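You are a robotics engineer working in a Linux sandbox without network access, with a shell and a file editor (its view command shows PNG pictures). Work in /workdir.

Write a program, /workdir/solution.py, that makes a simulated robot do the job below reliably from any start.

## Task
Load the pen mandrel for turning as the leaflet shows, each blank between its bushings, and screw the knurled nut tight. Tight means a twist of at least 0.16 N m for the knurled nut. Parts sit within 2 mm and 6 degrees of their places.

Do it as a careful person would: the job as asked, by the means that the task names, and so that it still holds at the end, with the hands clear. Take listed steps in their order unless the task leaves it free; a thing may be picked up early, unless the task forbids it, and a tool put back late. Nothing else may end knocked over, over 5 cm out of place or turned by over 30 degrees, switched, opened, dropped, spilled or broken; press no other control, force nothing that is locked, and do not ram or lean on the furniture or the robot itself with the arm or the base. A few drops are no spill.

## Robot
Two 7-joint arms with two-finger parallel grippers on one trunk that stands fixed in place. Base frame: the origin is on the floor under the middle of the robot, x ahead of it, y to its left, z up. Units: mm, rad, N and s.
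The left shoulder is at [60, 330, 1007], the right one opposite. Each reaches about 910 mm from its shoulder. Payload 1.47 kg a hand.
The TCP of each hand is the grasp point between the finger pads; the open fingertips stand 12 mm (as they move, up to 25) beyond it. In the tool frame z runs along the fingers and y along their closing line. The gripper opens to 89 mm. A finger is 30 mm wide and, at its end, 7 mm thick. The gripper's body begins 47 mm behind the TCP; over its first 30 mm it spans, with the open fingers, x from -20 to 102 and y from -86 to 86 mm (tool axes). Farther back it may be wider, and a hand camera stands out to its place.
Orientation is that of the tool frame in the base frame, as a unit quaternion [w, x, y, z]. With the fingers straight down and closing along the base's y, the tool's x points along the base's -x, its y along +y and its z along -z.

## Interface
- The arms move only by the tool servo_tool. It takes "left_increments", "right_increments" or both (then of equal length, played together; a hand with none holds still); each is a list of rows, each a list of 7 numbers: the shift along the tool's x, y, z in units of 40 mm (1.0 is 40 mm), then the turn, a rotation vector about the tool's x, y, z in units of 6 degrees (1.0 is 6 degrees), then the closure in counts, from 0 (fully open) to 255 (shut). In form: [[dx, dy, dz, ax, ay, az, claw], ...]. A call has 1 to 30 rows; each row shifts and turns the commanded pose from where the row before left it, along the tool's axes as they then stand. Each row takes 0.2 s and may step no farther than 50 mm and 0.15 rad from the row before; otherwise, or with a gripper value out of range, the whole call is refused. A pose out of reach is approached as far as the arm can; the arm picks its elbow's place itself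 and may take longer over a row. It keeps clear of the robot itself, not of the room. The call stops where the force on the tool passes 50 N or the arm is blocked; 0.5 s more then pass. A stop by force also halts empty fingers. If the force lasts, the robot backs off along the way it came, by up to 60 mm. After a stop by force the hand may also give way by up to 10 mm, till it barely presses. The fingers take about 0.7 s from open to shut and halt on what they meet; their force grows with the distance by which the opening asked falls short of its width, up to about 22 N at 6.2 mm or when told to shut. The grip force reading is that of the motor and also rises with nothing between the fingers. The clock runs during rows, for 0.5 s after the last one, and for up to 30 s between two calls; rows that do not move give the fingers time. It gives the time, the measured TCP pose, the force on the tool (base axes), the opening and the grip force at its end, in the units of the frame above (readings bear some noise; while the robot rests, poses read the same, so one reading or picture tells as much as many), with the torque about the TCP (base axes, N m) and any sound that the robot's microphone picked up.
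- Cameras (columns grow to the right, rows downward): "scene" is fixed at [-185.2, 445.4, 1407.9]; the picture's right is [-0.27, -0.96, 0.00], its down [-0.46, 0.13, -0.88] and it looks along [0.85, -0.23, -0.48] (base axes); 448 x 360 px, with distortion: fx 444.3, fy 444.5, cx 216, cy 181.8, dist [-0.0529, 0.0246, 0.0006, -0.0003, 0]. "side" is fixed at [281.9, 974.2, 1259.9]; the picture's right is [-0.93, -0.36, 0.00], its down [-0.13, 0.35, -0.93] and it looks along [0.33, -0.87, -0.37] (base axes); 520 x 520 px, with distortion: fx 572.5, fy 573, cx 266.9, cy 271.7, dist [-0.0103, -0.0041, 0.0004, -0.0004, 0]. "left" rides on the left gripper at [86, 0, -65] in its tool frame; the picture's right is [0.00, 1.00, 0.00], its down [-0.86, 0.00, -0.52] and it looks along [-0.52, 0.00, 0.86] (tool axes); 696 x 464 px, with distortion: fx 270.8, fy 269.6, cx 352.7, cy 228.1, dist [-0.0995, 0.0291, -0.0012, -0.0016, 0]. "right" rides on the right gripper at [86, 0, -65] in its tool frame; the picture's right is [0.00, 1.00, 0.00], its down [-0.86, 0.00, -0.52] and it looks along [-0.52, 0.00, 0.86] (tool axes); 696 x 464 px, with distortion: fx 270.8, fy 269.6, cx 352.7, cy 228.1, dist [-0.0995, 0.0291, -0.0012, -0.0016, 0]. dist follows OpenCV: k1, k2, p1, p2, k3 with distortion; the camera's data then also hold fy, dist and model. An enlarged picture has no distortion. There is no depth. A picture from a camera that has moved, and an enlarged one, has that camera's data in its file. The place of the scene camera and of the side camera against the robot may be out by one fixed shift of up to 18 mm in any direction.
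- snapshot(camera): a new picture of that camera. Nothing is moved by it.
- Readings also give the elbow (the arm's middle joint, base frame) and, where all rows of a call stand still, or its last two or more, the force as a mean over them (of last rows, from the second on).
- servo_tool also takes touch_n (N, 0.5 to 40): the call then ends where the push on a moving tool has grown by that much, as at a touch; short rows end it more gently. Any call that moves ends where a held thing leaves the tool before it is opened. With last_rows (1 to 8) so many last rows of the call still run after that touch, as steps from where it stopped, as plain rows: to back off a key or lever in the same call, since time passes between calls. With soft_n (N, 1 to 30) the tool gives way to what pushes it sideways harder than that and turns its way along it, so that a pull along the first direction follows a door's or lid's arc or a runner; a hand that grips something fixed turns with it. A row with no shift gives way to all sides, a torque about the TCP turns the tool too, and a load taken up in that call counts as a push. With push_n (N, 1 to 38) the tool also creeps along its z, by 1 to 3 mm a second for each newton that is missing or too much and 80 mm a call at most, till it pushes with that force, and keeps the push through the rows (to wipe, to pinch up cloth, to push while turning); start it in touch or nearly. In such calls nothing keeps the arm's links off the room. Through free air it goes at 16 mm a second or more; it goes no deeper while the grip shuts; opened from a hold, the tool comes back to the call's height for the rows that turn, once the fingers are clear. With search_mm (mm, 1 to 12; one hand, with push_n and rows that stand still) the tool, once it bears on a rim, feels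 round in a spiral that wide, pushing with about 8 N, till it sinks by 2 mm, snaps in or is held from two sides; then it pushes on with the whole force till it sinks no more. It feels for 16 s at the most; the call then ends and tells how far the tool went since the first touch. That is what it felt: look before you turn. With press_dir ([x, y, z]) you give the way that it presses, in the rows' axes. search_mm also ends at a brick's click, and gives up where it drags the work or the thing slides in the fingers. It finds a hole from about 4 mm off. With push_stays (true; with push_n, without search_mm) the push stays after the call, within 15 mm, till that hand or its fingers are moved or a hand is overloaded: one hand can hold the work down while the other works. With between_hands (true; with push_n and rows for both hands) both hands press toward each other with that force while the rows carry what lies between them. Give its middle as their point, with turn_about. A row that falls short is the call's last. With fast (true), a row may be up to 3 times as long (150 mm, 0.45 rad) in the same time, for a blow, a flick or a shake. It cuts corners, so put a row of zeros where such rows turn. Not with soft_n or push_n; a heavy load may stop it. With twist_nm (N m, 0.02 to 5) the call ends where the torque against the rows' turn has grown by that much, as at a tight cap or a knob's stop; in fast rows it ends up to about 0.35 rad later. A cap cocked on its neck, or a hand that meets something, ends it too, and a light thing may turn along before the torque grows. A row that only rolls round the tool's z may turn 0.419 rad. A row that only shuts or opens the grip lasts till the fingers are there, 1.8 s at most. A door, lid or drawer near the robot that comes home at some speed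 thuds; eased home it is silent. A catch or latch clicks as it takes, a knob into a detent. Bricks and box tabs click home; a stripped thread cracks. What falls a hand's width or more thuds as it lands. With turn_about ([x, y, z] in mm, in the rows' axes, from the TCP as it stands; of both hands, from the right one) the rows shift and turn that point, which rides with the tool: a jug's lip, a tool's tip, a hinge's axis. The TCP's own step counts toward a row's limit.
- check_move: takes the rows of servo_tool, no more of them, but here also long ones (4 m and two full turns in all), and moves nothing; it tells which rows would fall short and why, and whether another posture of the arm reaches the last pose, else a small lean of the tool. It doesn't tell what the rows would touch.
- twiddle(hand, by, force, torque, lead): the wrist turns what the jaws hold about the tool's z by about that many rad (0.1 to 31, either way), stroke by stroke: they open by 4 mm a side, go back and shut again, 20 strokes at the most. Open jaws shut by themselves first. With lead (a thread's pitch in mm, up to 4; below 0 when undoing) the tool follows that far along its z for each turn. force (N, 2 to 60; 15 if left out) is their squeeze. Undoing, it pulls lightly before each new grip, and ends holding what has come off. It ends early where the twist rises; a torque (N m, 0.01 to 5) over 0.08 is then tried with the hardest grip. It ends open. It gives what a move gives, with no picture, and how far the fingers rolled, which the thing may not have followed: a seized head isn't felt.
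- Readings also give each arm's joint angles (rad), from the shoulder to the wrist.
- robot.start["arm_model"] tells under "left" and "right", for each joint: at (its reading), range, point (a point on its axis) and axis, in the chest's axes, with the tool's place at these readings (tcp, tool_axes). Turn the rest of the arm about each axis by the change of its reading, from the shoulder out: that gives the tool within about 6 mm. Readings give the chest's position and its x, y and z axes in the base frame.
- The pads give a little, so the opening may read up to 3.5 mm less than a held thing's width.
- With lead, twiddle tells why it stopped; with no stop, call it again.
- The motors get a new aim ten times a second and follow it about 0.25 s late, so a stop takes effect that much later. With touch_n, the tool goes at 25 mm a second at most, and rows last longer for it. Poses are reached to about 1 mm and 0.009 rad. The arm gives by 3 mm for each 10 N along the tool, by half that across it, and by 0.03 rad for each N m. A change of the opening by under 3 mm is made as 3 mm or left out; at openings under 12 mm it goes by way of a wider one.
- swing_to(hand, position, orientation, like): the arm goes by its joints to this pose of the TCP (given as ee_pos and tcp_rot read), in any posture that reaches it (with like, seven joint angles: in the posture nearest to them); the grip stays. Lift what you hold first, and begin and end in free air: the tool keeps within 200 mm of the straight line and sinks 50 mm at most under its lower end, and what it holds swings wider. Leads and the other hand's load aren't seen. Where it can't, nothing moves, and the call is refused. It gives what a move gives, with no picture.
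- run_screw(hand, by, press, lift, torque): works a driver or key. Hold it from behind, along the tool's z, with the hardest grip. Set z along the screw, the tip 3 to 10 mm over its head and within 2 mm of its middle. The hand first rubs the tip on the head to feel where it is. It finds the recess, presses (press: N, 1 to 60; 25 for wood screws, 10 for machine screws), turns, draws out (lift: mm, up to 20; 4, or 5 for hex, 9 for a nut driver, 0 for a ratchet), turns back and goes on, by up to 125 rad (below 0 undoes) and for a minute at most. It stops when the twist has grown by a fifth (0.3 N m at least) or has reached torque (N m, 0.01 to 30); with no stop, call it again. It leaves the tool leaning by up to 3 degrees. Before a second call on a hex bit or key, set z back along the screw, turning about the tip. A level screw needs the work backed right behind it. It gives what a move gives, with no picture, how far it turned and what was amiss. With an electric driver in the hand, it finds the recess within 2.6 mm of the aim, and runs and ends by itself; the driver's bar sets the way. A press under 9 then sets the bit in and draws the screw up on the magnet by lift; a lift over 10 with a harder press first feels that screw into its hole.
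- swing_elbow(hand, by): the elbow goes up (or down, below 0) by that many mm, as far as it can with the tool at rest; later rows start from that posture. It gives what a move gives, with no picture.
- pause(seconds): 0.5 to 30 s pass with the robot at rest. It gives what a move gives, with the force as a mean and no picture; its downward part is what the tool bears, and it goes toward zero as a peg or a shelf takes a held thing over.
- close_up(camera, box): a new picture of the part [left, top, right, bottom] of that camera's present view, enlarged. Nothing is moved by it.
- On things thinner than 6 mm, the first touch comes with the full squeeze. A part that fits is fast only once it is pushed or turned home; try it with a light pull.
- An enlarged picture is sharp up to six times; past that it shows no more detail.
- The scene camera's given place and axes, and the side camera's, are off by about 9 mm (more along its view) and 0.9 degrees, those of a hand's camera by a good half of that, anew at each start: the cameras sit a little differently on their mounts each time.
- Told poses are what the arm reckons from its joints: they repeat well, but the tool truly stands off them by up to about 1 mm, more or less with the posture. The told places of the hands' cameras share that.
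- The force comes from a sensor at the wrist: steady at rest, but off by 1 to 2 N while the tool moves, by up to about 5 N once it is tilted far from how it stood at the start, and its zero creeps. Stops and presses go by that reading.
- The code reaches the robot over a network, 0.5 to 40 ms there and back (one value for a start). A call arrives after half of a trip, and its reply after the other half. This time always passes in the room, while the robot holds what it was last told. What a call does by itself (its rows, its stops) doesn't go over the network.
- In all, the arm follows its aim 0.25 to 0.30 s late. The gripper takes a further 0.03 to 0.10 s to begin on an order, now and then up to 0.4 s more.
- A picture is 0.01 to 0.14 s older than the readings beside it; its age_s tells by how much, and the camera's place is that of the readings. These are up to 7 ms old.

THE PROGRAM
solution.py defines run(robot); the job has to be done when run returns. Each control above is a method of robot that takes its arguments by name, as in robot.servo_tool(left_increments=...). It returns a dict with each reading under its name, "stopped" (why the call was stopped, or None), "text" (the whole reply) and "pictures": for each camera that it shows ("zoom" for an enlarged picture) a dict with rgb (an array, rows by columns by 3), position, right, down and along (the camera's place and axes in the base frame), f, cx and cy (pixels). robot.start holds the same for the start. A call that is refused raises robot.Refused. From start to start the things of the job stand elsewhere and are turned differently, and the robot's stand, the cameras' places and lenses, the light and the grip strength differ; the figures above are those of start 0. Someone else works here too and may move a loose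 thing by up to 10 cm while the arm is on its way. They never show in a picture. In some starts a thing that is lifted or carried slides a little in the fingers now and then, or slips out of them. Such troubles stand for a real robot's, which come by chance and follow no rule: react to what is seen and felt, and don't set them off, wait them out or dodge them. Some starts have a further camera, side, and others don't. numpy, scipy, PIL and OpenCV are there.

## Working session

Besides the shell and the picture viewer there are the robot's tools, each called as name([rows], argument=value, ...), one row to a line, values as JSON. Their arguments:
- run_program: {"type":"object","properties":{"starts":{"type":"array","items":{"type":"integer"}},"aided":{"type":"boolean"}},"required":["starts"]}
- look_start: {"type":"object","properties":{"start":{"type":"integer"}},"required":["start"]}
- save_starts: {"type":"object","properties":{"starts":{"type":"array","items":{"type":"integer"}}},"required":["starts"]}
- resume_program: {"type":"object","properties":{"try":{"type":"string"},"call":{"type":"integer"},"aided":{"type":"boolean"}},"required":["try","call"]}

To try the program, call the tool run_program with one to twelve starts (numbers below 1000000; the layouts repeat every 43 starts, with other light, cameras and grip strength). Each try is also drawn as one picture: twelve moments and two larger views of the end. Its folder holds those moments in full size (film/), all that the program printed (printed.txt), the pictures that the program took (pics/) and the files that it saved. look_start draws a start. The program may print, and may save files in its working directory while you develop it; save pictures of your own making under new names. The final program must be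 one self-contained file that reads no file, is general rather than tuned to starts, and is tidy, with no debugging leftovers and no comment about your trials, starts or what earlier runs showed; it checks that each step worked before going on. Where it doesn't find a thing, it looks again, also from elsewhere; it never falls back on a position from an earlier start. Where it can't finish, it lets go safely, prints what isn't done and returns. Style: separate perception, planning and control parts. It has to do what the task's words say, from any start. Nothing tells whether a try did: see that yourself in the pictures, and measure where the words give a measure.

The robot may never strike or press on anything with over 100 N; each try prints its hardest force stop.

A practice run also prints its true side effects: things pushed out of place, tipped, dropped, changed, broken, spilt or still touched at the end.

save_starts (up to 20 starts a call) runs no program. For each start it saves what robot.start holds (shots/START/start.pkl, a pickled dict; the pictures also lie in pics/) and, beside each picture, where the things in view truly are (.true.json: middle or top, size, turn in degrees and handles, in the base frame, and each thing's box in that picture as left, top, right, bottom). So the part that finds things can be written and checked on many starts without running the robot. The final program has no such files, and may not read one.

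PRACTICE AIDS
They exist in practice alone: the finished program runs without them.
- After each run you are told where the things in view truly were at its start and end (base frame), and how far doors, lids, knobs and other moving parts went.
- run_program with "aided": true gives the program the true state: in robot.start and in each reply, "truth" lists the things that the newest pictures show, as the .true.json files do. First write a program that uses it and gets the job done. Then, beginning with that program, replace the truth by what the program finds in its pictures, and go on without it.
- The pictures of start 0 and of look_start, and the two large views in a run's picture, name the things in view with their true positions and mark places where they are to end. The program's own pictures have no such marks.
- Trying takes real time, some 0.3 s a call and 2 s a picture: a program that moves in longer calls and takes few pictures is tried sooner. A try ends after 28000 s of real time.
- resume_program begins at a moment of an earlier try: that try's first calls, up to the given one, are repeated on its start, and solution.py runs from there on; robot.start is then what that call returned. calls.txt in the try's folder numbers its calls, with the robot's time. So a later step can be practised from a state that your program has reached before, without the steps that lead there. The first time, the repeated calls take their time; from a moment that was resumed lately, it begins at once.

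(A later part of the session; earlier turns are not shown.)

```bash
cd /workdir && sed -n 172,250p src/20_models.py; cat src/32_mandrel.py src/34_bench.py
```

```text
        return [self.body()] + [upright_cylinder(np.r_[peg, 0], self.peg_radius, self.PEG_HEIGHT) for peg in self.pegs]


BUSHING_BOARD = Slab(DARK_WOOD, (73.0, 48.0), 15.0, tuple(grid([-50, 0, 50], [-26, 26])), 3.2)
BLANK_STAND = Slab(DARK_WOOD, (58.0, 30.0), 15.0, tuple(grid([-30, 30], [0])), 4.5)
KIT_TRAY = Slab(ORANGE_WOOD, (105.0, 145.0), 36.0)


class Leaflet:
    """Its frame lies in the middle of its foot, with y pointing behind it."""
    HALF_WIDTH, LENGTH, LEAN = 210.0, 282.0, deg(20)

    @classmethod
    def solids(cls):
        sheet = Box(Pose([0, 10, cls.LENGTH / 2]), [cls.HALF_WIDTH + 15, 14, cls.LENGTH / 2 + 5])
        return [sheet.placed(Pose([0, 0, 0], rotation(-cls.LEAN * EX))), Box(Pose([0, 145, 130]), [cls.HALF_WIDTH + 15, 60, 135])]


class Wall:
    """Its frame lies on its face, with x pointing into it."""

    @staticmethod
    def solids():
        return [Box(Pose([200, 0, 0]), [200, 2000, 2000])]


@dataclass(eq=False)
class Fixture:
    model: object
    pose: Pose

    def solids(self):
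        return [solid.placed(self.pose) for solid in self.model.solids()]


@dataclass(eq=False)
class Part:
    kind: Kind
    pose: Pose

    @property
    def axis(self):
        return self.pose.R[:, 2]

    @property
    def lean(self):
        return float(np.arccos(np.clip(self.axis[2], -1, 1)))

    def solid(self):
        return self.kind.solid().placed(self.pose)


def upright_cylinder(foot, radius, height):
    return Cylinder(Pose(foot + height / 2 * UP), radius, height / 2)


@dataclass
class Scene:
    """What is known of the bench."""
    mandrel: Pose
    fixtures: list = field(default_factory=list)    # boards, tray and leaflet
    parts: list = field(default_factory=list)       # the loose parts
    bare: np.ndarray = None                         # places where the bench is bare
    loaded: int = 0                                 # how many parts of STACK are on the rod

    @property
    def bench(self):
        return self.mandrel.p[2] - Mandrel.BASE_THICKNESS

    @property
    def tip(self):
        return self.mandrel.to_world(Mandrel.LANDMARKS[-1])

    def seat(self, index):
        """The pose of STACK[index] on the loaded mandrel."""
        kind = STACK[index]
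        below = Mandrel.COLLAR[1] + sum(other.band[1] - other.band[0] for other in STACK[:index])
        return self.mandrel.shifted((below - kind.level(0 if kind is NUT else kind.band[0])) * UP)


# ======================================================================================
# Perception: the mandrel, and the hand camera's true mounting
# ======================================================================================

def spot_mandrel(pictures, centre, half_x, half_y, step=4.0):
    """Rough poses of the mandrel's base, best first: an orange rectangle on blue with a dark middle."""
    plan = Plan(Pose([centre[0], centre[1], BENCH_HEIGHT + Mandrel.BASE_THICKNESS]), half_x, half_y, step)
    yaws, (a, b) = deg(np.arange(0, 180, 7.5)), Mandrel.BASE
    votes = np.zeros((len(yaws), *plan.points.shape[:2]), np.float32)
    for picture in pictures:
        rgb, seen = plan.view(picture)
        orange = np.clip((warmth(rgb) - 0.1) / 0.2, 0, 1) * seen
        blue = np.clip(0.3 - warmth(rgb) / 0.12, 0, 1) * seen
        for vote, yaw in zip(votes, yaws):
            u, v = np.abs(kernel_axes(100, step, yaw))
            wood = convolved(orange, (u < a - 2) & (v < b - 2) & (np.hypot(u, v) > 22))
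            middle = convolved(orange, np.hypot(u, v) < 12)
            around = convolved(blue - orange, (u < a + 20) & (v < b + 20) & ((u > a + 2) | (v > b + 2)))
            vote += ndimage.gaussian_filter(wood ** 2 * np.clip(wood - middle + 0.2, 0, 0.7) * np.clip(around + 0.2, 0, 1), 4 / step)
    best, found = votes.max(0), []
    while best.max() > 0.04 and len(found) < 3:
        cell = np.unravel_index(best.argmax(), best.shape)
        found.append(yawed(plan.points[cell], yaws[votes[(slice(None), *cell)].argmax()]))
        best[np.linalg.norm(plan.points - plan.points[cell], axis=-1) < 90] = 0
    return found


def fit_mandrel(picture, guess, slack):
    """The mandrel's pose as this one picture shows it, searched within `slack` mm of the guess; None if absent."""
    turns = span(deg(slack / 2), deg(1.5))
    shifts = grid(span(slack, 1.2), span(slack, 1.2), span(slack, 8.0)) @ [EX, EY, unit(picture.eye - guess.p)]
    pose, _ = search(Mandrel, [guess.nudged(np.r_[0, 0, 0, 0, 0, turn]) for turn in turns], [picture], shifts, step=4.0)
    pose = refine(Mandrel, pose, [picture], [3, 3, 8, 0.003, 0.003, 0.02], reaches=(2.0, 1.5, 1.0, 0.7))
    tip, score = find_tip(picture, pose, 5.0)
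    if score < 0.3:
        return None
    pose = refine(Mandrel, aimed_at(pose, tip, picture.eye), [picture], [2, 2, 2, 0.01, 0.01, 0.02], reaches=(0.8, 0.5, 0.4))
    return pose if edge_scores(Mandrel, pose, [picture])[0] > 0.5 else None


def aimed_at(mandrel, tip, eye):
    """The mandrel tilted about its foot until its tip lies at the given one, as seen from the eye."""
    axis = mandrel.R[:, 2]
    return Pose(mandrel.p, rotation(np.cross(axis, unit(tip - mandrel.p))) @ mandrel.R)


def find_tip(picture, mandrel, slack):
    """Where the rod's end shows, taken at its known height, and how well."""
    guess = Pose(mandrel.to_world(Mandrel.LANDMARKS[-1]))
    pose, _ = search(RodTip, [guess], [picture], grid(span(slack, 0.15), span(slack, 0.15), [0]))
    pose = refine(RodTip, pose, [picture], [0.5, 0.5, 0, 0, 0, 0], reaches=(0.3, 0.2))
    return pose.p, edge_scores(RodTip, pose, [picture])[0]


def fit_fingers(picture, fingers, tool):
    """The tool's pose as the picture shows it, and how well."""
    axes = picture.camera.R
    pose, _ = search(fingers, [tool], [picture], grid(span(6, 0.3), span(6, 0.3), span(8, 1.0)) @ axes.T)
    pose = refine(fingers, pose, [picture], [2, 2, 2, 0.002, 0.002, 0.005], axes, reaches=(0.8, 0.5, 0.3))
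    return pose, edge_scores(fingers, pose, [picture])[0]


def calibrate(sightings, anchors=()):
    """The one upright mandrel and the camera mount that explain all sightings, (picture, mandrel
    pose in it), and all anchors, (picture, known points, where they show in it)."""
    first = sightings[0][1]

    def misfit(picture, mount, points, seen):
        return (picture.remounted(mount).project(points) - picture.project(seen)).ravel() / picture.scale(seen.mean(0))

    def residuals(x):
        points = yawed(x[:3], x[3]).to_world(Mandrel.LANDMARKS)
        return np.concatenate([misfit(picture, x[4:], points, pose.to_world(Mandrel.LANDMARKS)) / 0.3 for picture, pose in sightings]
                              + [misfit(picture, x[4:], known, seen) / 0.12 for picture, known, seen in anchors]
                              + [x[4:7] / [6, 6, 20], x[7:] / 0.012])

    x = least_squares(residuals, np.r_[first.p, first.yaw, np.zeros(6)], loss="soft_l1", x_scale=[1, 1, 1, .01] + [1] * 3 + [.005] * 3).x
    return yawed(x[:3], x[3]), x[4:]


# ======================================================================================
# Perception: the fixtures on the bench
# ======================================================================================

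class Survey:
    """Views of the bench from several stations; each view is a mosaic of pictures."""

    def __init__(self, views, scene):
        self.views, self.scene = views, scene
        self.plan = Plan(scene.mandrel.at_height(scene.bench), 580, 280, 2.0)
        self.layer = lru_cache(maxsize=None)(self.layer)
        for picture in sum(views, []):
            picture.blinds = [*picture.blinds, *scene.rod_blinds()]
        near = np.abs(self.plan.local[..., :2] / [280, 140]).max(-1) < 1
        tones = np.vstack([tone[seen & near] for tone, seen in self.layer(0)])
        self.bench_tone = np.median(tones[tones[:, 1] < np.median(tones[:, 1])], axis=0)

    def layer(self, lift):
        """For each view, its tones on the plan raised by `lift`, and where it has any."""
        points, layers = self.plan.points + lift * UP, []
        for view in self.views:
            tones, seen = np.zeros(points.shape, np.float32), np.zeros(points.shape[:2], bool)
            for picture in view:
                here = picture.shows(points)
                if here.any():
                    tones[here] = picture.tones(points[here])
                    seen |= here
            layers.append((tones, seen))
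        return layers

    def cover(self, shade, lift):
        """The share of the views that show the shade at each place of the raised plan, and where any view reaches."""
        total = sum(shade.match(tones - self.bench_tone) * seen for tones, seen in self.layer(lift))
        count = sum(seen.astype(np.float32) for _, seen in self.layer(lift))
        return total / np.maximum(count, 1), count > 0

    def bare_places(self):
        """Places with nothing but bench for some way round."""
        bare = ndimage.distance_transform_edt(self.cover(BLUE, 0)[0] > 0.3) * self.plan.step > 40
        return self.plan.points[::8, ::8][bare[::8, ::8]]

    def pictures_of(self, place):
        """From each view, the picture that has the place nearest to its middle."""
        point = place + 20 * UP

        def off_middle(picture):
            return np.abs(picture.project(point) / picture.rgb.shape[1::-1] - 0.5).max()
        best = [min(view, key=off_middle) for view in self.views]
        return [picture for picture in best if picture.frames(point, 8)]

    def best_match(self, image, yaws, template, reach):
        """The pose on the plan at which template(u, v) -> (inside, outside) best fits the image, and how well."""
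        plan, best = self.plan, (-np.inf, None)
        coarse = cv2.blur(image.astype(np.float32), (2, 2))[::2, ::2]
        for yaw in yaws:
            inside, outside = template(*kernel_axes(reach, 2 * plan.step, yaw))
            merit = convolved(coarse, inside) - convolved(coarse, outside)
            if merit.max() > best[0]:
                cell = np.unravel_index(merit.argmax(), merit.shape)
                best = (merit.max(), yawed(plan.points[::2, ::2][cell], plan.frame.yaw + yaw))
        return best[1], best[0]


def find_slab(survey, slab, taken):
    """The fixture of that kind outside of the boxes taken by others; None if it is not to be seen."""
    def template(u, v):
        over = np.maximum(np.abs(u) - slab.half[0], np.abs(v) - slab.half[1])
        return over < -2, (over > 2) & (over < 16)

    wood, seen = survey.cover(slab.shade, slab.height)
    wood = np.where(seen, wood, 0.4)
    for box in taken:
        wood = wood * (box.distance(survey.plan.points + 8 * UP) > 3)
    guess, merit = survey.best_match(wood, deg(np.arange(0, 180, 5)), template, np.hypot(*slab.half) + 20)
    if merit < 0.25:
        return None
    guess = guess.shifted(slab.height * UP)
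    pictures = [picture for view in survey.views for picture in view if picture.frames(guess.p, -150)]
    turned = [guess.nudged(np.r_[0, 0, 0, 0, 0, turn]) for turn in span(deg(7.5), deg(1.5))]
    slack = span(slab.half[0] / 4, 1.5)
    pose, _ = search(slab, turned, pictures, grid(slack, slack, [0]), step=3.0)
    return Fixture(slab, refine(slab, pose, pictures, [2, 2, 0, 0, 0, 0.03], reaches=(2.5, 1.5)))


def find_leaflet(survey):
    """By the line where the paper meets the bench."""
    def template(u, v):
        over = np.abs(u) - Leaflet.HALF_WIDTH
        return (over < 0) & (v > 2) & (v < 22), (over < 30) & (v > -22) & (v < np.where(over < 0, -2, 8))

    paper, _ = survey.cover(PAPER, 0)
    pose, merit = survey.best_match(paper * (survey.plan.local[..., 1] > -30), span(deg(44), deg(2)), template, Leaflet.HALF_WIDTH + 40)
    return Fixture(Leaflet, pose) if merit > 0.25 else None


def find_wall(survey):
    """A wall is assumed to stand wherever the bench ends on the right."""
    blue, _ = survey.cover(BLUE, 0)
    local = survey.plan.local
    share = blue[:, np.abs(local[0, :, 1]) < 140].mean(1)
    return Fixture(Wall, survey.plan.frame @ Pose([local[share > 0.25, 0, 0].max(), 0, 0]))


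def find_fixtures(survey):
    fixtures, taken = [find_leaflet(survey), find_wall(survey)], [survey.scene.base()]
    for slab in (KIT_TRAY, BUSHING_BOARD, BLANK_STAND):
        fixtures.append(find_slab(survey, slab, taken))
        taken += fixtures[-1].solids()[:1] if fixtures[-1] else []
    return [fixture for fixture in fixtures if fixture]
```

```bash
cd /workdir && cat src/36_parts.py src/38_checks.py src/40_kinematics.py
```

```text
# ======================================================================================
# Perception: the loose parts
# ======================================================================================

def posed(kind, place, floor, lean, yaw):
    """A part resting on a floor at that place, with its axis `lean` off the vertical toward `yaw`."""
    R = rotation(yaw * UP) @ rotation(lean * EY)
    return Pose([place[0], place[1], floor + kind.half_height(R[2, 2])], R)


def postures(kind, leans, step):
    """(lean, yaw) of the distinct ways in which a part may rest at those leans (degrees)."""
    found = []
    for lean in leans:
        if lean > 90 and kind.reversible:
            continue
        if lean % 180 == 0:
            yaws = np.arange(0, 90, step / 2) if kind.square else [0]
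        else:
            yaws = np.arange(0, 180 if lean == 90 and kind.reversible else 360, step)
        found += [(deg(lean), deg(yaw)) for yaw in yaws]
    return found


def colour_score(kind, pose, pictures, bench_tone):
    """The share of the part's visible surface that has its shade."""
    matches = []
    for picture in pictures:
        points = pose.to_world(kind.skin(pose.to_local(picture.eye)))
        points = points[picture.shows(points)]
        if len(points):
            matches.append(kind.shade.match(picture.tones(points) - bench_tone))
    return float(np.concatenate(matches).mean()) if matches else 0.0


def outline_score(kind, pose, pictures):
    """From 0 to 1: the share of the model's edges that lie right on edges in the pictures, times
    the share of the pictures' edges on and about the part that the model accounts for."""
    hits, explained = [], []
    for picture in pictures:
        scale = picture.scale(pose.p)
        local, normals = picture.outline(kind, pose, min(0.5, 1 / scale))
        if len(local) < 20:
            continue
        pixels, play = picture.project(pose.to_world(local)), 0.7 + 0.3 * scale
        offsets, sureness = nearest_edges(picture, pixels, normals, 3 * play)
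        hits.append(sureness * np.exp(-0.5 * (offsets / play) ** 2))
        ridges, weights = picture.ridges
        hull = cv2.convexHull(pixels.astype(np.float32))[:, 0]
        near = ((ridges > hull.min(0) - 2.5 * scale) & (ridges < hull.max(0) + 2.5 * scale)).all(1)
        gaps = KDTree(pixels).query(ridges[near])[0]
        about = (gaps < 2.5 * scale) | np.array([cv2.pointPolygonTest(hull, ridge, False) > 0 for ridge in ridges[near].tolist()], bool)
        explained.append(np.stack([weights[near] * np.exp(-0.5 * (gaps / (play + 0.4)) ** 2), weights[near]], 1)[about])
    if not hits:
        return 0.0
    part, whole = np.concatenate(explained).sum(0)
    return float(np.concatenate(hits).mean() * part / max(whole, 1e-6))


def blobs(image, radius, distance):
    """How much a disc outshines the discs at that distance on both sides of it, whichever way; lines give nothing."""
    disc = convolved(image, np.hypot(*kernel_axes(radius, 1, 0)) <= radius)
    beside = [ndimage.shift(disc, distance * heading(way)[:2], order=0) for way in deg(np.arange(0, 360, 22.5))]
    return disc - np.minimum(beside[:8], beside[8:]).max(0)


@dataclass
class Sighting:
    part: Part
    score: float


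class PartFinder:
    """Finds parts in a survey: colour says where to try, and edges say what is there and how it lies."""
    SURE, LIKELY = 0.36, 0.16
    # leans in degrees, how much a sighting of them counts, and at how many places they are tried
    POSTURES = (((0,), 1.0, 6), ((90,), 0.95, 6), ((180,), 0.85, 6), ((20, 40, 60, 75, 105, 120, 140, 160), 0.8, 2))

    def __init__(self, survey):
        self.survey, self.scene = survey, survey.scene

    def places(self, kind, taken, count):
        """Where the kind's shade stands out from its surroundings, best first."""
        survey, plan = self.survey, self.survey.plan
        lifts = (11, 28, 45) if kind.square else (11, 28)
        merit = np.max([blobs(survey.cover(kind.shade, lift)[0], kind.radius / plan.step, (kind.length / 2 + kind.radius + 6) / plan.step)
                        for lift in lifts], axis=0)
        merit *= self.on_bench
        for solid in taken:
            merit *= solid.distance(np.dstack([plan.points[..., :2], np.full(merit.shape, solid.pose.p[2])])) > 3
        places = []
        while len(places) < count and merit.max() > 0.03:
            places.append(plan.points[np.unravel_index(merit.argmax(), merit.shape)])
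            merit[np.linalg.norm(plan.points - places[-1], axis=-1) < kind.radius + kind.length / 4] = 0
        return places

    @cached_property
    def on_bench(self):
        """Where on the plan a loose part can be."""
        plan = self.survey.plan
        blue = ndimage.binary_opening(self.survey.cover(BLUE, 0)[0] > 0.5, iterations=4)
        pieces, _ = ndimage.label(blue)
        cells = np.argwhere(pieces == np.bincount(pieces[blue]).argmax())[:, ::-1].astype(np.int32)
        area = cv2.fillConvexPoly(np.zeros(blue.shape, np.uint8), cv2.convexHull(cells), 1) > 0
        area = ndimage.binary_dilation(area, np.ones((25, 1))) & (np.hypot(plan.local[..., 0], plan.local[..., 1]) > Mandrel.FLANGE[0])
        for fixture in self.scene.fixtures:
            if fixture.model in (Leaflet, Wall):
                for solid in fixture.solids():
                    area &= solid.distance(plan.points) > (16 if fixture.model is Wall else 0)
            if fixture.model is Leaflet:
                u, v, _ = np.moveaxis(fixture.pose.to_local(plan.points), -1, 0)
                area &= (v < 0) | (np.abs(u) > Leaflet.HALF_WIDTH + 0.8 * v)
        return area

    def appraise(self, kind, pose, pictures):
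        colour = colour_score(kind, pose, pictures, self.survey.bench_tone)
        return outline_score(kind, pose, pictures) * min(1.0, 0.3 + colour / 0.5)

    def fit(self, kind, place, leans, pictures):
        """The best sighting of the kind near the place, among those leans."""
        fineness = 1.0 if max((picture.scale(place) for picture in pictures), default=0) < 2.5 else 0.65
        slack = span(kind.length / 4 + 3, fineness * (1.4 if kind.square else 1.0))
        step, shifts, trials = 3.5 if kind.square else 2.0, grid(slack, slack, [0]), []
        for floor in self.scene.floors(place, kind.length / 2 + 5):
            for lean, yaw in postures(kind, leans, 15 if kind.square else 22.5):
                trials.append(search(kind, [posed(kind, place, floor, lean, yaw)], pictures, shifts, step))
        sightings = [Sighting(None, 0.0)]
        for guess, _ in sorted(trials, key=lambda trial: -trial[1])[:4]:
            pose = settled(kind, guess, pictures, fineness * np.array([1.8, 1.2, 0.9]))
            if is_level(guess) or not is_level(pose, deg(9)):
                sightings.append(Sighting(Part(kind, pose), self.appraise(kind, pose, pictures)))
        return max(sightings, key=lambda sighting: sighting.score)

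    def identify(self, kind, places, pictures_of, taken, enough):
        """The best sighting at any of the places; the usual ways to rest are tried first."""
        best = Sighting(None, 0.0)
        for leans, weight, count in self.POSTURES:
            for place in places[:count]:
                sighting = self.fit(kind, place, leans, pictures_of(place))
                if sighting.score * weight > best.score and all(solid.distance(sighting.part.pose.p) > 2 for solid in taken):
                    best = Sighting(sighting.part, sighting.score * weight)
                if best.score > enough:
                    return best
        return best

    def find_all(self, kinds):
        """A sighting for each of the kinds that can be made out; the showiest are looked for first."""
        found = []
        for kind in sorted(kinds, key=(LONG_BLANK, NUT, BRASS_BUSHING, SHORT_BLANK, SPACER, BLACK_BUSHING, STEEL_BUSHING).index):
            taken = [other.part.solid() for other in found]
            sighting = self.identify(kind, self.places(kind, taken, 6), self.survey.pictures_of, taken, self.SURE)
            if sighting.score > self.LIKELY:
                found.append(sighting)
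        return found


def is_level(pose, tolerance=0.01):
    """Whether the part stands or lies flat."""
    return abs(wrap(np.arccos(np.clip(pose.R[2, 2], -1, 1)), np.pi / 2)) < tolerance


def settled(kind, pose, pictures, reaches):
    """The pose refined on the pictures, in the ways that a part resting like this is free."""
    rise = abs(pose.R[2, 2])
    if rise > 0.999:
        return refine(kind, pose, pictures, [2, 2, 0.7, 0, 0, 0.1 * kind.square], reaches=reaches, step=1.0)
    axes = rotation(azimuth_of(pose.R[:, 2]) * UP)
    freedom = [2, 2, 0.7, 0, 0, 0.15] if rise < 0.001 else [2, 2, 3, 0.1 * kind.square, 0.15, 0.15]
    return refine(kind, pose, pictures, freedom, axes, reaches, step=1.0)



# ======================================================================================
# Perception: close looks at one part
# ======================================================================================

def resting(part, picture, slack):
    """The part as the picture shows it, at rest within `slack` mm of where it was thought to be."""
    kind, pose = part.kind, part.pose
    turns = span(deg(12), deg(4)) if kind.square or abs(part.axis[2]) < 0.99 else [0]
    shifts = grid(span(slack, 0.4), span(slack, 0.4), [0])
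    pose, _ = search(kind, [pose.nudged(np.r_[0, 0, 0, 0, 0, turn]) for turn in turns], [picture], shifts)
    pose = settled(kind, pose, [picture], (0.9, 0.6, 0.4))
    return Sighting(Part(kind, pose), outline_score(kind, pose, [picture]))


def overturned(part):
    """The part with its ends swapped, filling the same room."""
    return Part(part.kind, part.pose @ FLIP)


def between_fingers(kind, expected, tool, picture):
    """The held part as the picture shows it. It may have slid along the pads and turned about their
    closing line; a turn, or a slide along the line of sight, is only believed if it fits clearly better."""
    closing = tool.R[:, 1]
    across = unit(np.cross(closing, expected.p - picture.eye))
    axes, sightings = np.stack([np.cross(closing, across), closing, across], 1), []
    for depths, turns, freedom in (([0], [0], 0.15), (span(8, 2.0), span(deg(40), deg(4)), 1.0)):
        shifts = grid(depths, span(1.6, 0.4), span(9, 0.4)) @ axes.T
        pose, _ = search(kind, [expected.nudged(np.r_[0, 0, 0, turn * closing]) for turn in turns], [picture], shifts)
        pose = refine(kind, pose, [picture], [freedom, 0.7, 1.5, 0.01, 0.08 * freedom, 0.01], axes, reaches=(0.9, 0.6, 0.4, 0.3))
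        sightings.append(Sighting(Part(kind, pose), outline_score(kind, pose, [picture])))
    return sightings[sightings[1].score > 1.12 * sightings[0].score]


class Stacked:
    """A kind of part on the rod, less the edges that the rod or the part below it hides or shares."""

    def __init__(self, kind):
        self.kind = kind

    def edges(self, eye, step):
        points, tangents = self.kind.edges(eye, step)
        shown = (points[:, 2] > self.kind.level(self.kind.band[0]) + 1) & (np.hypot(points[:, 0], points[:, 1]) > 5)
        return points[shown], tangents[shown]


def on_rod(scene, picture):
    """How far over its seat the next part shows on the rod, and how well."""
    kind, seat = STACK[scene.loaded], scene.seat(scene.loaded)
    model, sideways = Stacked(kind), unit(np.cross(UP, picture.eye - seat.p))
    poses = [seat @ yawed([0, 0, 0], turn) for turn in (span(deg(44), deg(4)) if kind.square else [0])]
    pose, score = search(model, poses, [picture], grid(span(2.4, 0.3), np.arange(-3.5, 14, 0.3)) @ [sideways, UP], step=0.7)
    return pose.p[2] - seat.p[2], score

# ======================================================================================
# Planning: the arm's reach and postures
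# ======================================================================================

class Chain:
    """The kinematics of one arm."""
    WRIST_BACK, WRIST_ASIDE, WRIST_REACH = 247.0, 76.0, 645.0   # from the TCP along and across the tool; from the shoulder
    MARGIN = np.array([0.3, 0.2, 0.3, 0.22, 0.3, 0.25, 0.3])    # kept from each joint's ends
    POSTURE = np.array([0, 0, 4e-4, 0, 4e-5, 0, 0])             # how firmly each joint is drawn to zero

    def __init__(self, model, chest_position, chest_axes):
        chest = Pose(chest_position, np.array(chest_axes, float).T)
        self.points, self.axes = chest.to_world(model["point"]), np.array(model["axis"]) @ chest.R.T
        self.tool = chest @ Pose(model["tcp"], np.array(model["tool_axes"], float).T)
        self.at, self.limits = np.array(model["at"]), np.array(model["range"])
        self.shoulder = self.points[0]

    def forward(self, joints):
        """A point on each joint's axis, the axes, and the tool's pose."""
        R, p, points, axes = np.eye(3), np.zeros(3), [], []
        for point, axis, angle in zip(self.points, self.axes, joints - self.at):
            points.append(R @ point + p)
            axes.append(R @ axis)
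            R = R @ rotation(axis * angle)
            p = points[-1] - R @ point
        return np.array(points), np.array(axes), Pose(p, R) @ self.tool

    def outward(self, point):
        return azimuth_of(point - self.shoulder)

    def seed(self, pose):
        """Joint angles of the elbow-up posture, roughly right for the pose."""
        joints = np.array([0.0, 0.4, 0.0, 1.6, 0.0, 1.0, 0.0])
        wrist = pose.to_world([0, 0, -self.WRIST_BACK])
        joints[0] = self.outward(wrist) * np.sign(self.axes[0, 2])
        _, axes, tool = self.forward(joints)
        joints[6] = wrap(hand_azimuth(pose) - self.outward(wrist)) * -np.sign(axes[6] @ tool.R[:, 2])
        return joints

    def solve(self, pose, joints=None):
        """Joint angles for the pose with the elbow up, clear of the joints' ends; None if there are none."""
        x, y, z = pose.to_local(self.shoulder)
        if np.hypot(np.hypot(x, y) - self.WRIST_ASIDE, z + self.WRIST_BACK) > self.WRIST_REACH:
            return None
        joints = self.seed(pose) if joints is None else joints.copy()
        low, high = self.limits[:, 0] + self.MARGIN, self.limits[:, 1] - self.MARGIN
        for _ in range(40):
            points, axes, tool = self.forward(joints)
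            error = np.r_[(pose.p - tool.p) / 300, rotation_vector(pose.R @ tool.R.T)]
            jacobian = np.vstack([np.cross(axes, tool.p - points).T / 300, axes.T])
            step = np.linalg.solve(jacobian.T @ jacobian + np.diag(self.POSTURE + 2e-4), jacobian.T @ error - self.POSTURE * joints)
            joints = np.clip(joints + step * min(1.0, 0.4 / max(np.abs(step).max(), 1e-9)), low, high)
            if np.abs(step).max() < 2e-3:
                break
        return joints if np.linalg.norm(error) < 0.006 else None


def hand_azimuth(pose):
    return azimuth_of(np.cross(UP, pose.R[:, 1]))


def viewpoint(target, distance, azimuth, tilt, slant=0.0):
    """A tool pose whose camera is at that distance from the target, looking `slant` off straight down toward the azimuth."""
    R = facing(azimuth, tilt)
    eye = target - distance * (np.sin(slant) * heading(azimuth) - np.cos(slant) * UP)
    return Pose(eye - R @ CAMERA_IN_TOOL.p, R)
```

```bash
cd /workdir && cat src/42_grips.py src/44_planner.py
```

```text
# ======================================================================================
# Planning: clearances and grips
# ======================================================================================

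LEAST_CLEARANCE = 1.2
GOOD_CLEARANCE = 5.0
RELEASE_PLAY = 8.0      # how much wider than a part the fingers open to let go of it


@lru_cache(maxsize=None)
def hand_spheres(opening):
    """The hand as groups of points in the tool frame, each with the room that it needs; the pads come first."""
    pads, backs = finger_boxes(opening)[0::4], [box for k, box in enumerate(finger_boxes(opening)) if k % 4]
    groups = [(pads, 3.5, 0.0), (backs, 5.0, 0.5), (CAMERA_BOXES, 5.0, 2.0)]
    return [(np.vstack([box.surface(step) for box in boxes]), room) for boxes, step, room in groups] + [(body_points(), 3.5)]


@lru_cache(maxsize=None)
def finger_points(opening):
    """A few points on the pads and the plates behind them."""
    boxes = finger_boxes(opening)
    return np.vstack([box.surface(7.5) for box in boxes[0::4] + boxes[1::4]])


def clearance(points, radii, solids):
    """The least gap between the spheres and the solids, counted up to twice a good one."""
    middle, least = points.mean(0), 2 * GOOD_CLEARANCE
    size = np.linalg.norm(points - middle, axis=1).max() + np.max(radii)
    for solid in solids:
        if solid.distance(middle) - size < least:
            least = min(least, float((solid.distance(points) - radii).min()))
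    return least


def room_at(places, points, solids):
    """The gap between the solids and the points, shifted to each of the places; zero where it is too small."""
    room = np.full(len(places), 2 * GOOD_CLEARANCE)
    for some in (points[::11], points):
        for solid in solids:
            left = room > LEAST_CLEARANCE
            room[left] = np.minimum(room[left], solid.distance(some + places[left, None]).min(1))
    return np.where(room > LEAST_CLEARANCE, room, 0)


def hand_clearance(pose, opening, solids):
    return min(clearance(pose.to_world(points), room, solids) for points, room in hand_spheres(round(opening)))


def arm_spheres(chain, joints):
    """Middles and radii of spheres that fill out the wrist and the forearm."""
    points, axes, tool = chain.forward(joints)
    flange = tool.to_world(np.linspace([0, 0, -185], [0, 0, -265], 4))
    to_elbow = axes[4] * np.sign(axes[4] @ (points[3] - points[5]))
    wrist = points[5] + grid([0, 45, 90], [-32, 0, 32]) @ [to_elbow, axes[5]]
    forearm = points[5] + np.arange(135, 360, 45)[:, None] * to_elbow
    return np.vstack([flange, (flange[1] + points[5]) / 2, wrist, forearm, points[3]]), np.repeat([45, 48, 62, 70], [5, 9, 5, 1])


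def arm_clearance(chain, joints, solids):
    return clearance(*arm_spheres(chain, joints), solids)


@dataclass(frozen=True)
class Grip:
    """How the fingers hold an upright band of that width and length: their tilt, and how far
    ahead of its axis and above its lower end their corner stands."""
    width: float
    length: float
    tilt: float
    ahead: float
    up: float

    @cached_property
    def tool(self):
        """The tool's pose in a frame at the band's middle, with the camera's side toward x."""
        R = facing(0, self.tilt)
        return Pose([self.ahead, 0, self.up - self.length / 2] - R @ [-FINGER_HALF_WIDTH, 0, fingertip_reach(self.width)], R)

    @cached_property
    def contact(self):
        """The length of band that lies between the pads even if the aim is a little off."""
        ahead, up = np.array([[-1.5], [1.5]]) - self.ahead, np.arange(0.25, self.length, 0.5) - self.up
        across, behind = ahead * np.cos(self.tilt) + up * np.sin(self.tilt), up * np.cos(self.tilt) - ahead * np.sin(self.tilt)
        return 0.5 * ((0 < across) & (across < 2 * FINGER_HALF_WIDTH) & (0 < behind) & (behind < 38)).sum(1).min()

    @cached_property
    def cost(self):
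        wanted, foot = (18.0, 16.0) if self.length > 30 else (min(9.0, self.length - 2.5), 2.5)
        off_centre = abs(self.ahead + FINGER_HALF_WIDTH) if self.tilt < deg(10) else 0.0
        return 0.8 * max(0.0, wanted - self.contact) + 0.1 * abs(self.up - foot) + 0.02 * abs(self.ahead) + 0.1 * off_centre


@lru_cache(maxsize=None)
def grips(width, length, tilt):
    """The sound grips at that tilt, best first."""
    ups = np.arange(-4.0, 40.0, 4.0) if length > 30 else np.r_[-24:0:2.0, 0.5:8:1.0, 9:20:2.0]
    every = (Grip(width, length, tilt, ahead, up) for ahead, up in grid(np.arange(-28.5, 13.0, 1.5), ups))
    return sorted((grip for grip in every if grip.contact >= (12 if length > 30 else 5)), key=lambda grip: grip.cost)


@dataclass
class Handle:
    """A stretch of a part that the fingers can close on: its frame has x toward the camera's side."""
    part: Part
    frame: Pose
    width: float
    length: float


def handles(part, spin_step=deg(15)):
    """The ways to close on the part across its band."""
    kind, found = part.kind, []
    middle = part.pose @ Pose(kind.level(np.mean(kind.band)) * UP)
    for frame, held in ((middle, part), (middle @ FLIP, Part(kind, part.pose @ FLIP) if kind.reversible else part)):
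        if kind.square:
            spins = deg([0, 90, 180, 270])
        elif abs(part.axis[2]) > 0.99:
            spins = np.arange(0, 2 * np.pi, spin_step)
        else:
            spins = azimuth_of(frame.R[2]) + np.pi + deg([0, -15, 15, 180, 165, 195])
        found += [Handle(held, frame @ yawed([0, 0, 0], spin), 2 * kind.radius, kind.band[1] - kind.band[0]) for spin in spins]
    return found


def end_handles(part):
    """The ways to close on the two ends of a lying part."""
    kind, across = part.kind, unit(np.cross(part.axis, UP) + 1e-9)
    face = 2 * min(kind.barrels[0][0], kind.barrels[-1][0])
    return [Handle(part, Pose(part.pose.p, np.stack([side * across, side * part.axis, np.cross(across, part.axis)], 1)), kind.length, face)
            for side in (-1, 1) if abs(part.axis[2]) < 0.6]


# ======================================================================================
# Planning: taking a part and bringing it somewhere
# ======================================================================================

@dataclass
class Hold:
    """A part between the fingers: its pose in the tool frame, and its width there."""
    kind: Kind
    pose: Pose
    width: float

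    def tool_for(self, part_pose):
        return part_pose @ self.pose.inverse()


@dataclass
class Stance:
    """A tool pose at a part, and the way down to it from above."""
    hold: Hold
    tool: Pose
    opening: float
    cost: float
    drop: float = 0.0           # how far the part is still to go when let go here
    way: list = None            # poses from the height of travel to one straight over the tool pose
    joints: np.ndarray = None   # those of the first of them

    @property
    def part_pose(self):
        return self.tool @ self.hold.pose


@dataclass
class Transfer:
    taking: Stance
    placing: Stance
    threads: bool   # onto the rod, not to a better place on the bench

    @property
    def cost(self):
        return self.taking.cost + self.placing.cost


class Planner:
    """Finds how to take a part and where to bring it, for one arm and the scene as it is known."""
    THREADING_TILTS = tuple(deg([45, 50, 56, 62, 70, 80, 90]))
    OTHER_TILTS = tuple(deg([-25, -12, 0, 12, 25, 35, 45, 56, 62, 70, 80, 90, 105, 120, 135]))
    PLAYS = (16.0, 11.0, 7.0, 5.0)                 # how much wider than a part the fingers may open to take it
    SLIDES = (0, 3, 6, 10, 15, 20, 30, 45, 60)     # heights over its seat from which a part may be let slide
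    DROPS = (0, 1.5, 3, 5)                         # the same over the bench
    STRAINED = 11.0                                # the cost above which a part is first brought to a better place

    def __init__(self, chain, scene):
        self.chain, self.scene, self.failures = chain, scene, []

    def travel_height(self, kind=None):
        return self.scene.tip[2] + (120 if kind and kind.square else 95)

    def posture(self, pose):
        """Joint angles for a pose high over the bench that keep the arm off the room; None if there are none."""
        joints = self.chain.solve(pose)
        return joints if joints is not None and arm_clearance(self.chain, joints, self.scene.solids()) > 5 else None

    def awkwardness(self, tool):
        return 0.6 * abs(wrap(hand_azimuth(tool) - self.chain.outward(tool.p)))

    def ways_down(self, stance):
        """Straight down, or with the fingers first swung away from the robot, which brings the wrist nearer."""
        tool, outward = stance.tool, self.chain.outward(stance.tool.p)
        high = tool.at_height(self.travel_height(stance.hold.kind))
        yield [high]
        if high.p[2] - tool.p[2] > 180:
            for swing, lift in ((20, 120), (35, 85), (50, 85)):
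                yield [high.nudged(np.r_[0, 0, 0, -deg(swing) * heading(outward + np.pi / 2)]), tool.shifted(lift * UP)]

    def reach(self, stance, solids):
        """Adds the way down to the stance, and its cost; False if the arm cannot follow any."""
        last = self.chain.solve(stance.tool)
        if last is None or arm_clearance(self.chain, last, solids) < 3:
            return False
        if any(hand_clearance(stance.tool.shifted(lift * UP), stance.opening, solids) < 0 for lift in (20, 45, 75, 110)):
            return False
        for detours, way in enumerate(self.ways_down(stance)):
            slope = [way[0].toward(way[-1], share) for share in (1, 0.8, 0.6, 0.4, 0.2)] if detours else []
            path = [last]
            for pose in [stance.tool.toward(way[-1], 0.5), *slope, way[0]]:
                path.append(None if path[-1] is None else self.chain.solve(pose, path[-1]))
            if path[-1] is None or any(arm_clearance(self.chain, joints, solids) < 3 for joints in path):
                continue
            travel = np.abs(np.diff(path, axis=0)).sum(0)
            if travel.max() < 1.3 and all(hand_clearance(pose, stance.opening, solids) > 8 for pose in slope):
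                stance.way, stance.joints = way, path[-1]
                stance.cost += 2.0 * max(0.0, travel[4] - 0.7) + 2.0 * max(0.0, 0.7 - min(joints[3] for joints in path)) + 0.5 * detours
                return True
        return False

    def cheapest(self, stances, solids):
        """Of the stances, the cheapest that the arm can reach; None if there is none."""
        best = None
        for stance in sorted(stances, key=lambda stance: stance.cost):
            if best and stance.cost >= best.cost:
                break
            if self.reach(stance, solids) and not (best and best.cost <= stance.cost):
                best = stance
        return best

    # ---- taking

    def takings(self, handle, tilt, solids):
        """Stances in which the hand fits round the handle at that tilt."""
        near = [solid for solid in solids if solid.distance(handle.frame.p) < 45 + handle.width / 2]
        options, stances = grips(handle.width, handle.length, tilt), []
        R = handle.frame.R @ options[0].tool.R
        places, costs = handle.frame.to_world([grip.tool.p for grip in options]), np.array([grip.cost for grip in options])
        for play in self.PLAYS:
            opening = handle.width + play
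            fingers = finger_points(opening) @ R.T
            for count in (8, len(options)):
                room = room_at(places[:count], fingers, near)
                fitting = np.where(room > 0, costs[:count] + 1.5 * np.maximum(0, 2.4 - room), np.inf)
                if fitting.min() < costs[min(count, len(costs) - 1)] + 0.3:
                    break
            for _ in range(3):
                best = fitting.argmin()
                if np.isinf(fitting[best]):
                    break
                tool = Pose(places[best], R)
                room = hand_clearance(tool.shifted(2.5 * UP), opening, solids)
                if room > LEAST_CLEARANCE:
                    cost = fitting[best] + 0.25 * (16 - play) + 1.2 * max(0, GOOD_CLEARANCE - room) + self.awkwardness(tool) + self.ill_repute(tool)
                    stances.append(Stance(Hold(handle.part.kind, tool.inverse() @ handle.part.pose, handle.width), tool, opening, cost))
                    if room > GOOD_CLEARANCE - 1:
                        return stances
                    break
                fitting[np.linalg.norm(places[:count] - places[best], axis=1) < 6] = np.inf
        return stances

    def ill_repute(self, tool):
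        """The cost of being much like a tool pose in which taking a part has failed."""
        return sum(6.0 for other in self.failures if np.linalg.norm(other.p - tool.p) < 30 and turn_between(other.R, tool.R) < deg(25))

    def best_pair(self, part, part_handles, tilts, placing):
        """The cheapest (taking, placing) stances that share a hold; None if there are none."""
        solids, ways, goals, best = self.scene.solids(without=part), [], {}, (np.inf, None)
        for handle in part_handles:
            for tilt in tilts:
                options = grips(handle.width, handle.length, tilt)
                tool = handle.frame @ options[0].tool
                if tool.R[2, 2] < -0.4 and abs(tool.R[2, 1]) < 0.5 and tool.R[2, 0] > -0.62:
                    ways.append((options[0].cost + self.awkwardness(tool), handle, tilt))
        for bound, handle, tilt in sorted(ways, key=lambda way: way[0]):
            if bound >= best[0]:
                break
            for taking in self.takings(handle, tilt, solids):
                if taking.cost >= best[0]:
                    continue
                key = tuple(np.round(np.r_[taking.hold.pose.p, taking.hold.pose.R[:, 2]], 2))
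                if key not in goals:
                    goals[key] = placing(taking.hold, solids)
                goal = goals[key]
                if goal and taking.cost + goal.cost < best[0] and self.reach(taking, solids) and taking.cost + goal.cost < best[0]:
                    best = (taking.cost + goal.cost, (taking, goal))
        return best[1]

    # ---- placing

    def lowered(self, hold, target, drops, solids):
        """The lowest stance, of those `drops` over the target, in which the hand has room to let go; None if there is none."""
        tool, opening = hold.tool_for(target), hold.width + RELEASE_PLAY
        if tool.R[2, 2] > 0.1 or tool.R[2, 0] < -0.65 or self.awkwardness(tool) > 0.6 * deg(155):
            return None
        for drop in drops:
            lifted = tool.shifted(drop * UP)
            if all(hand_clearance(lifted, gap, solids) > LEAST_CLEARANCE for gap in (opening, hold.width)):
                return Stance(hold, lifted, opening, self.awkwardness(tool), drop)
        return None

    def seating(self, hold, spin, solids):
        """The stance in which to let go of the held part on the rod, turned by `spin`; None if there is no room."""
        kind, goal = hold.kind, self.scene.goal()
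        depth = self.scene.tip[2] - (goal.p[2] - kind.length / 2)
        slides = [slide for slide in self.SLIDES if slide <= (3 if kind.square else max(0, depth - 7))]
        stance = self.lowered(hold, goal @ yawed([0, 0, 0], spin), slides, solids)
        if stance:
            stance.cost += 0.08 * stance.drop
        return stance

    def threading(self, hold, solids):
        """The best stance in which to let go of the held part on the rod; None if there is none."""
        stances = [self.seating(hold, spin, solids) for spin in deg(np.arange(0, 360, 90 if hold.kind.square else 30))]
        return self.cheapest([stance for stance in stances if stance and self.awkwardness(stance.tool) < 0.6 * deg(125)], solids)

    def turning(self, nut):
        """The stance from straight above, with the pads over the whole knurl, in which the wrist turns the nut."""
        width, middle = 2 * NUT.radius, nut.pose.to_world(NUT.level(NUT.band[0] - 1.5) * UP)
        tool = Pose(middle + fingertip_reach(width) * UP, facing(self.chain.outward(middle), 0))
        stance = Stance(Hold(NUT, tool.inverse() @ nut.pose, width), tool, width + 20, 0.0)
        return stance if self.reach(stance, self.scene.solids()) else None

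    def regripping(self, part):
        """A stance in which to take hold of a part that is caught on the rod; None if there is none."""
        pair = self.best_pair(part, handles(part), self.THREADING_TILTS, self.threading)
        return pair and pair[0]

    def roomy_places(self, solids, count=3):
        """Places on the bare bench, well within reach, with the most room round them."""
        places = self.scene.bare
        room = np.min([solid.distance(places + 10 * UP) for solid in solids[1:]], axis=0)
        distance = np.hypot(*(places - self.chain.shoulder)[:, :2].T)
        merit, found = np.minimum(room, 90) - 0.25 * np.abs(distance - 570) - 1000 * (room < 35), []
        while len(found) < count and merit.max() > -500:
            found.append(places[merit.argmax()])
            merit[np.linalg.norm(places - found[-1], axis=1) < 80] = -np.inf
        return found

    def setting_down(self, hold, solids, lean):
        """The best stance in which to leave the held part on the bench at that lean; None if there is none."""
        kind, bench = hold.kind, self.scene.bench
        roll = azimuth_of(hold.pose.R[1]) - np.pi / 2 if abs(hold.pose.R[1, 2]) < 0.7 else azimuth_of(-hold.pose.R[2])
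        for place in self.roomy_places(solids):
            stances = []
            for yaw, half_turn in grid(np.arange(0, 2 * np.pi, deg(30)), [0, np.pi] if lean else [0]):
                target = posed(kind, place, bench, lean, yaw) @ yawed([0, 0, 0], half_turn - roll)
                stance = self.lowered(hold, target, self.DROPS, solids)
                if stance:
                    next_turn = abs(wrap(yaw - self.chain.outward(place))) if lean and not kind.reversible else 0.0
                    stance.cost += 0.8 * stance.drop + 0.8 * next_turn
                    stances.append(stance)
            best = self.cheapest(stances, solids)
            if best or not stances:
                return best
        return None

    def dumping(self, hold):
        """A stance in which to leave the held part on the bench anyhow; None if there is none."""
        solids, stances = self.scene.solids(), []
        for place in self.roomy_places(solids):
            R = facing(self.chain.outward(place), deg(20))
            part_pose = Pose(place + hold.kind.half_height((R @ hold.pose.R)[2, 2]) * UP, R @ hold.pose.R)
            stances.append(self.lowered(hold, part_pose, range(0, 40, 4), solids))
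        return self.cheapest(list(filter(None, stances)), solids)

    def transfer(self, part):
        """Onto the rod if that can be done in one go, else a step toward it; None if the part cannot be taken."""
        def plan(part_handles, tilts, lean=None):
            placing = self.threading if lean is None else lambda hold, solids: self.setting_down(hold, solids, lean)
            pair = self.best_pair(part, part_handles, tilts, placing)
            return pair and Transfer(*pair, threads=lean is None)

        direct = plan(handles(part), self.THREADING_TILTS)
        if direct and direct.cost < self.STRAINED:
            return direct
        for detour in (lambda: plan(handles(part), self.OTHER_TILTS, 0.0),
                       lambda: plan(handles(part) + end_handles(part), self.OTHER_TILTS, np.pi / 2)):
            transfer = detour()
            if transfer and not (direct and direct.cost < transfer.cost + 4):
                return transfer
        return direct
```

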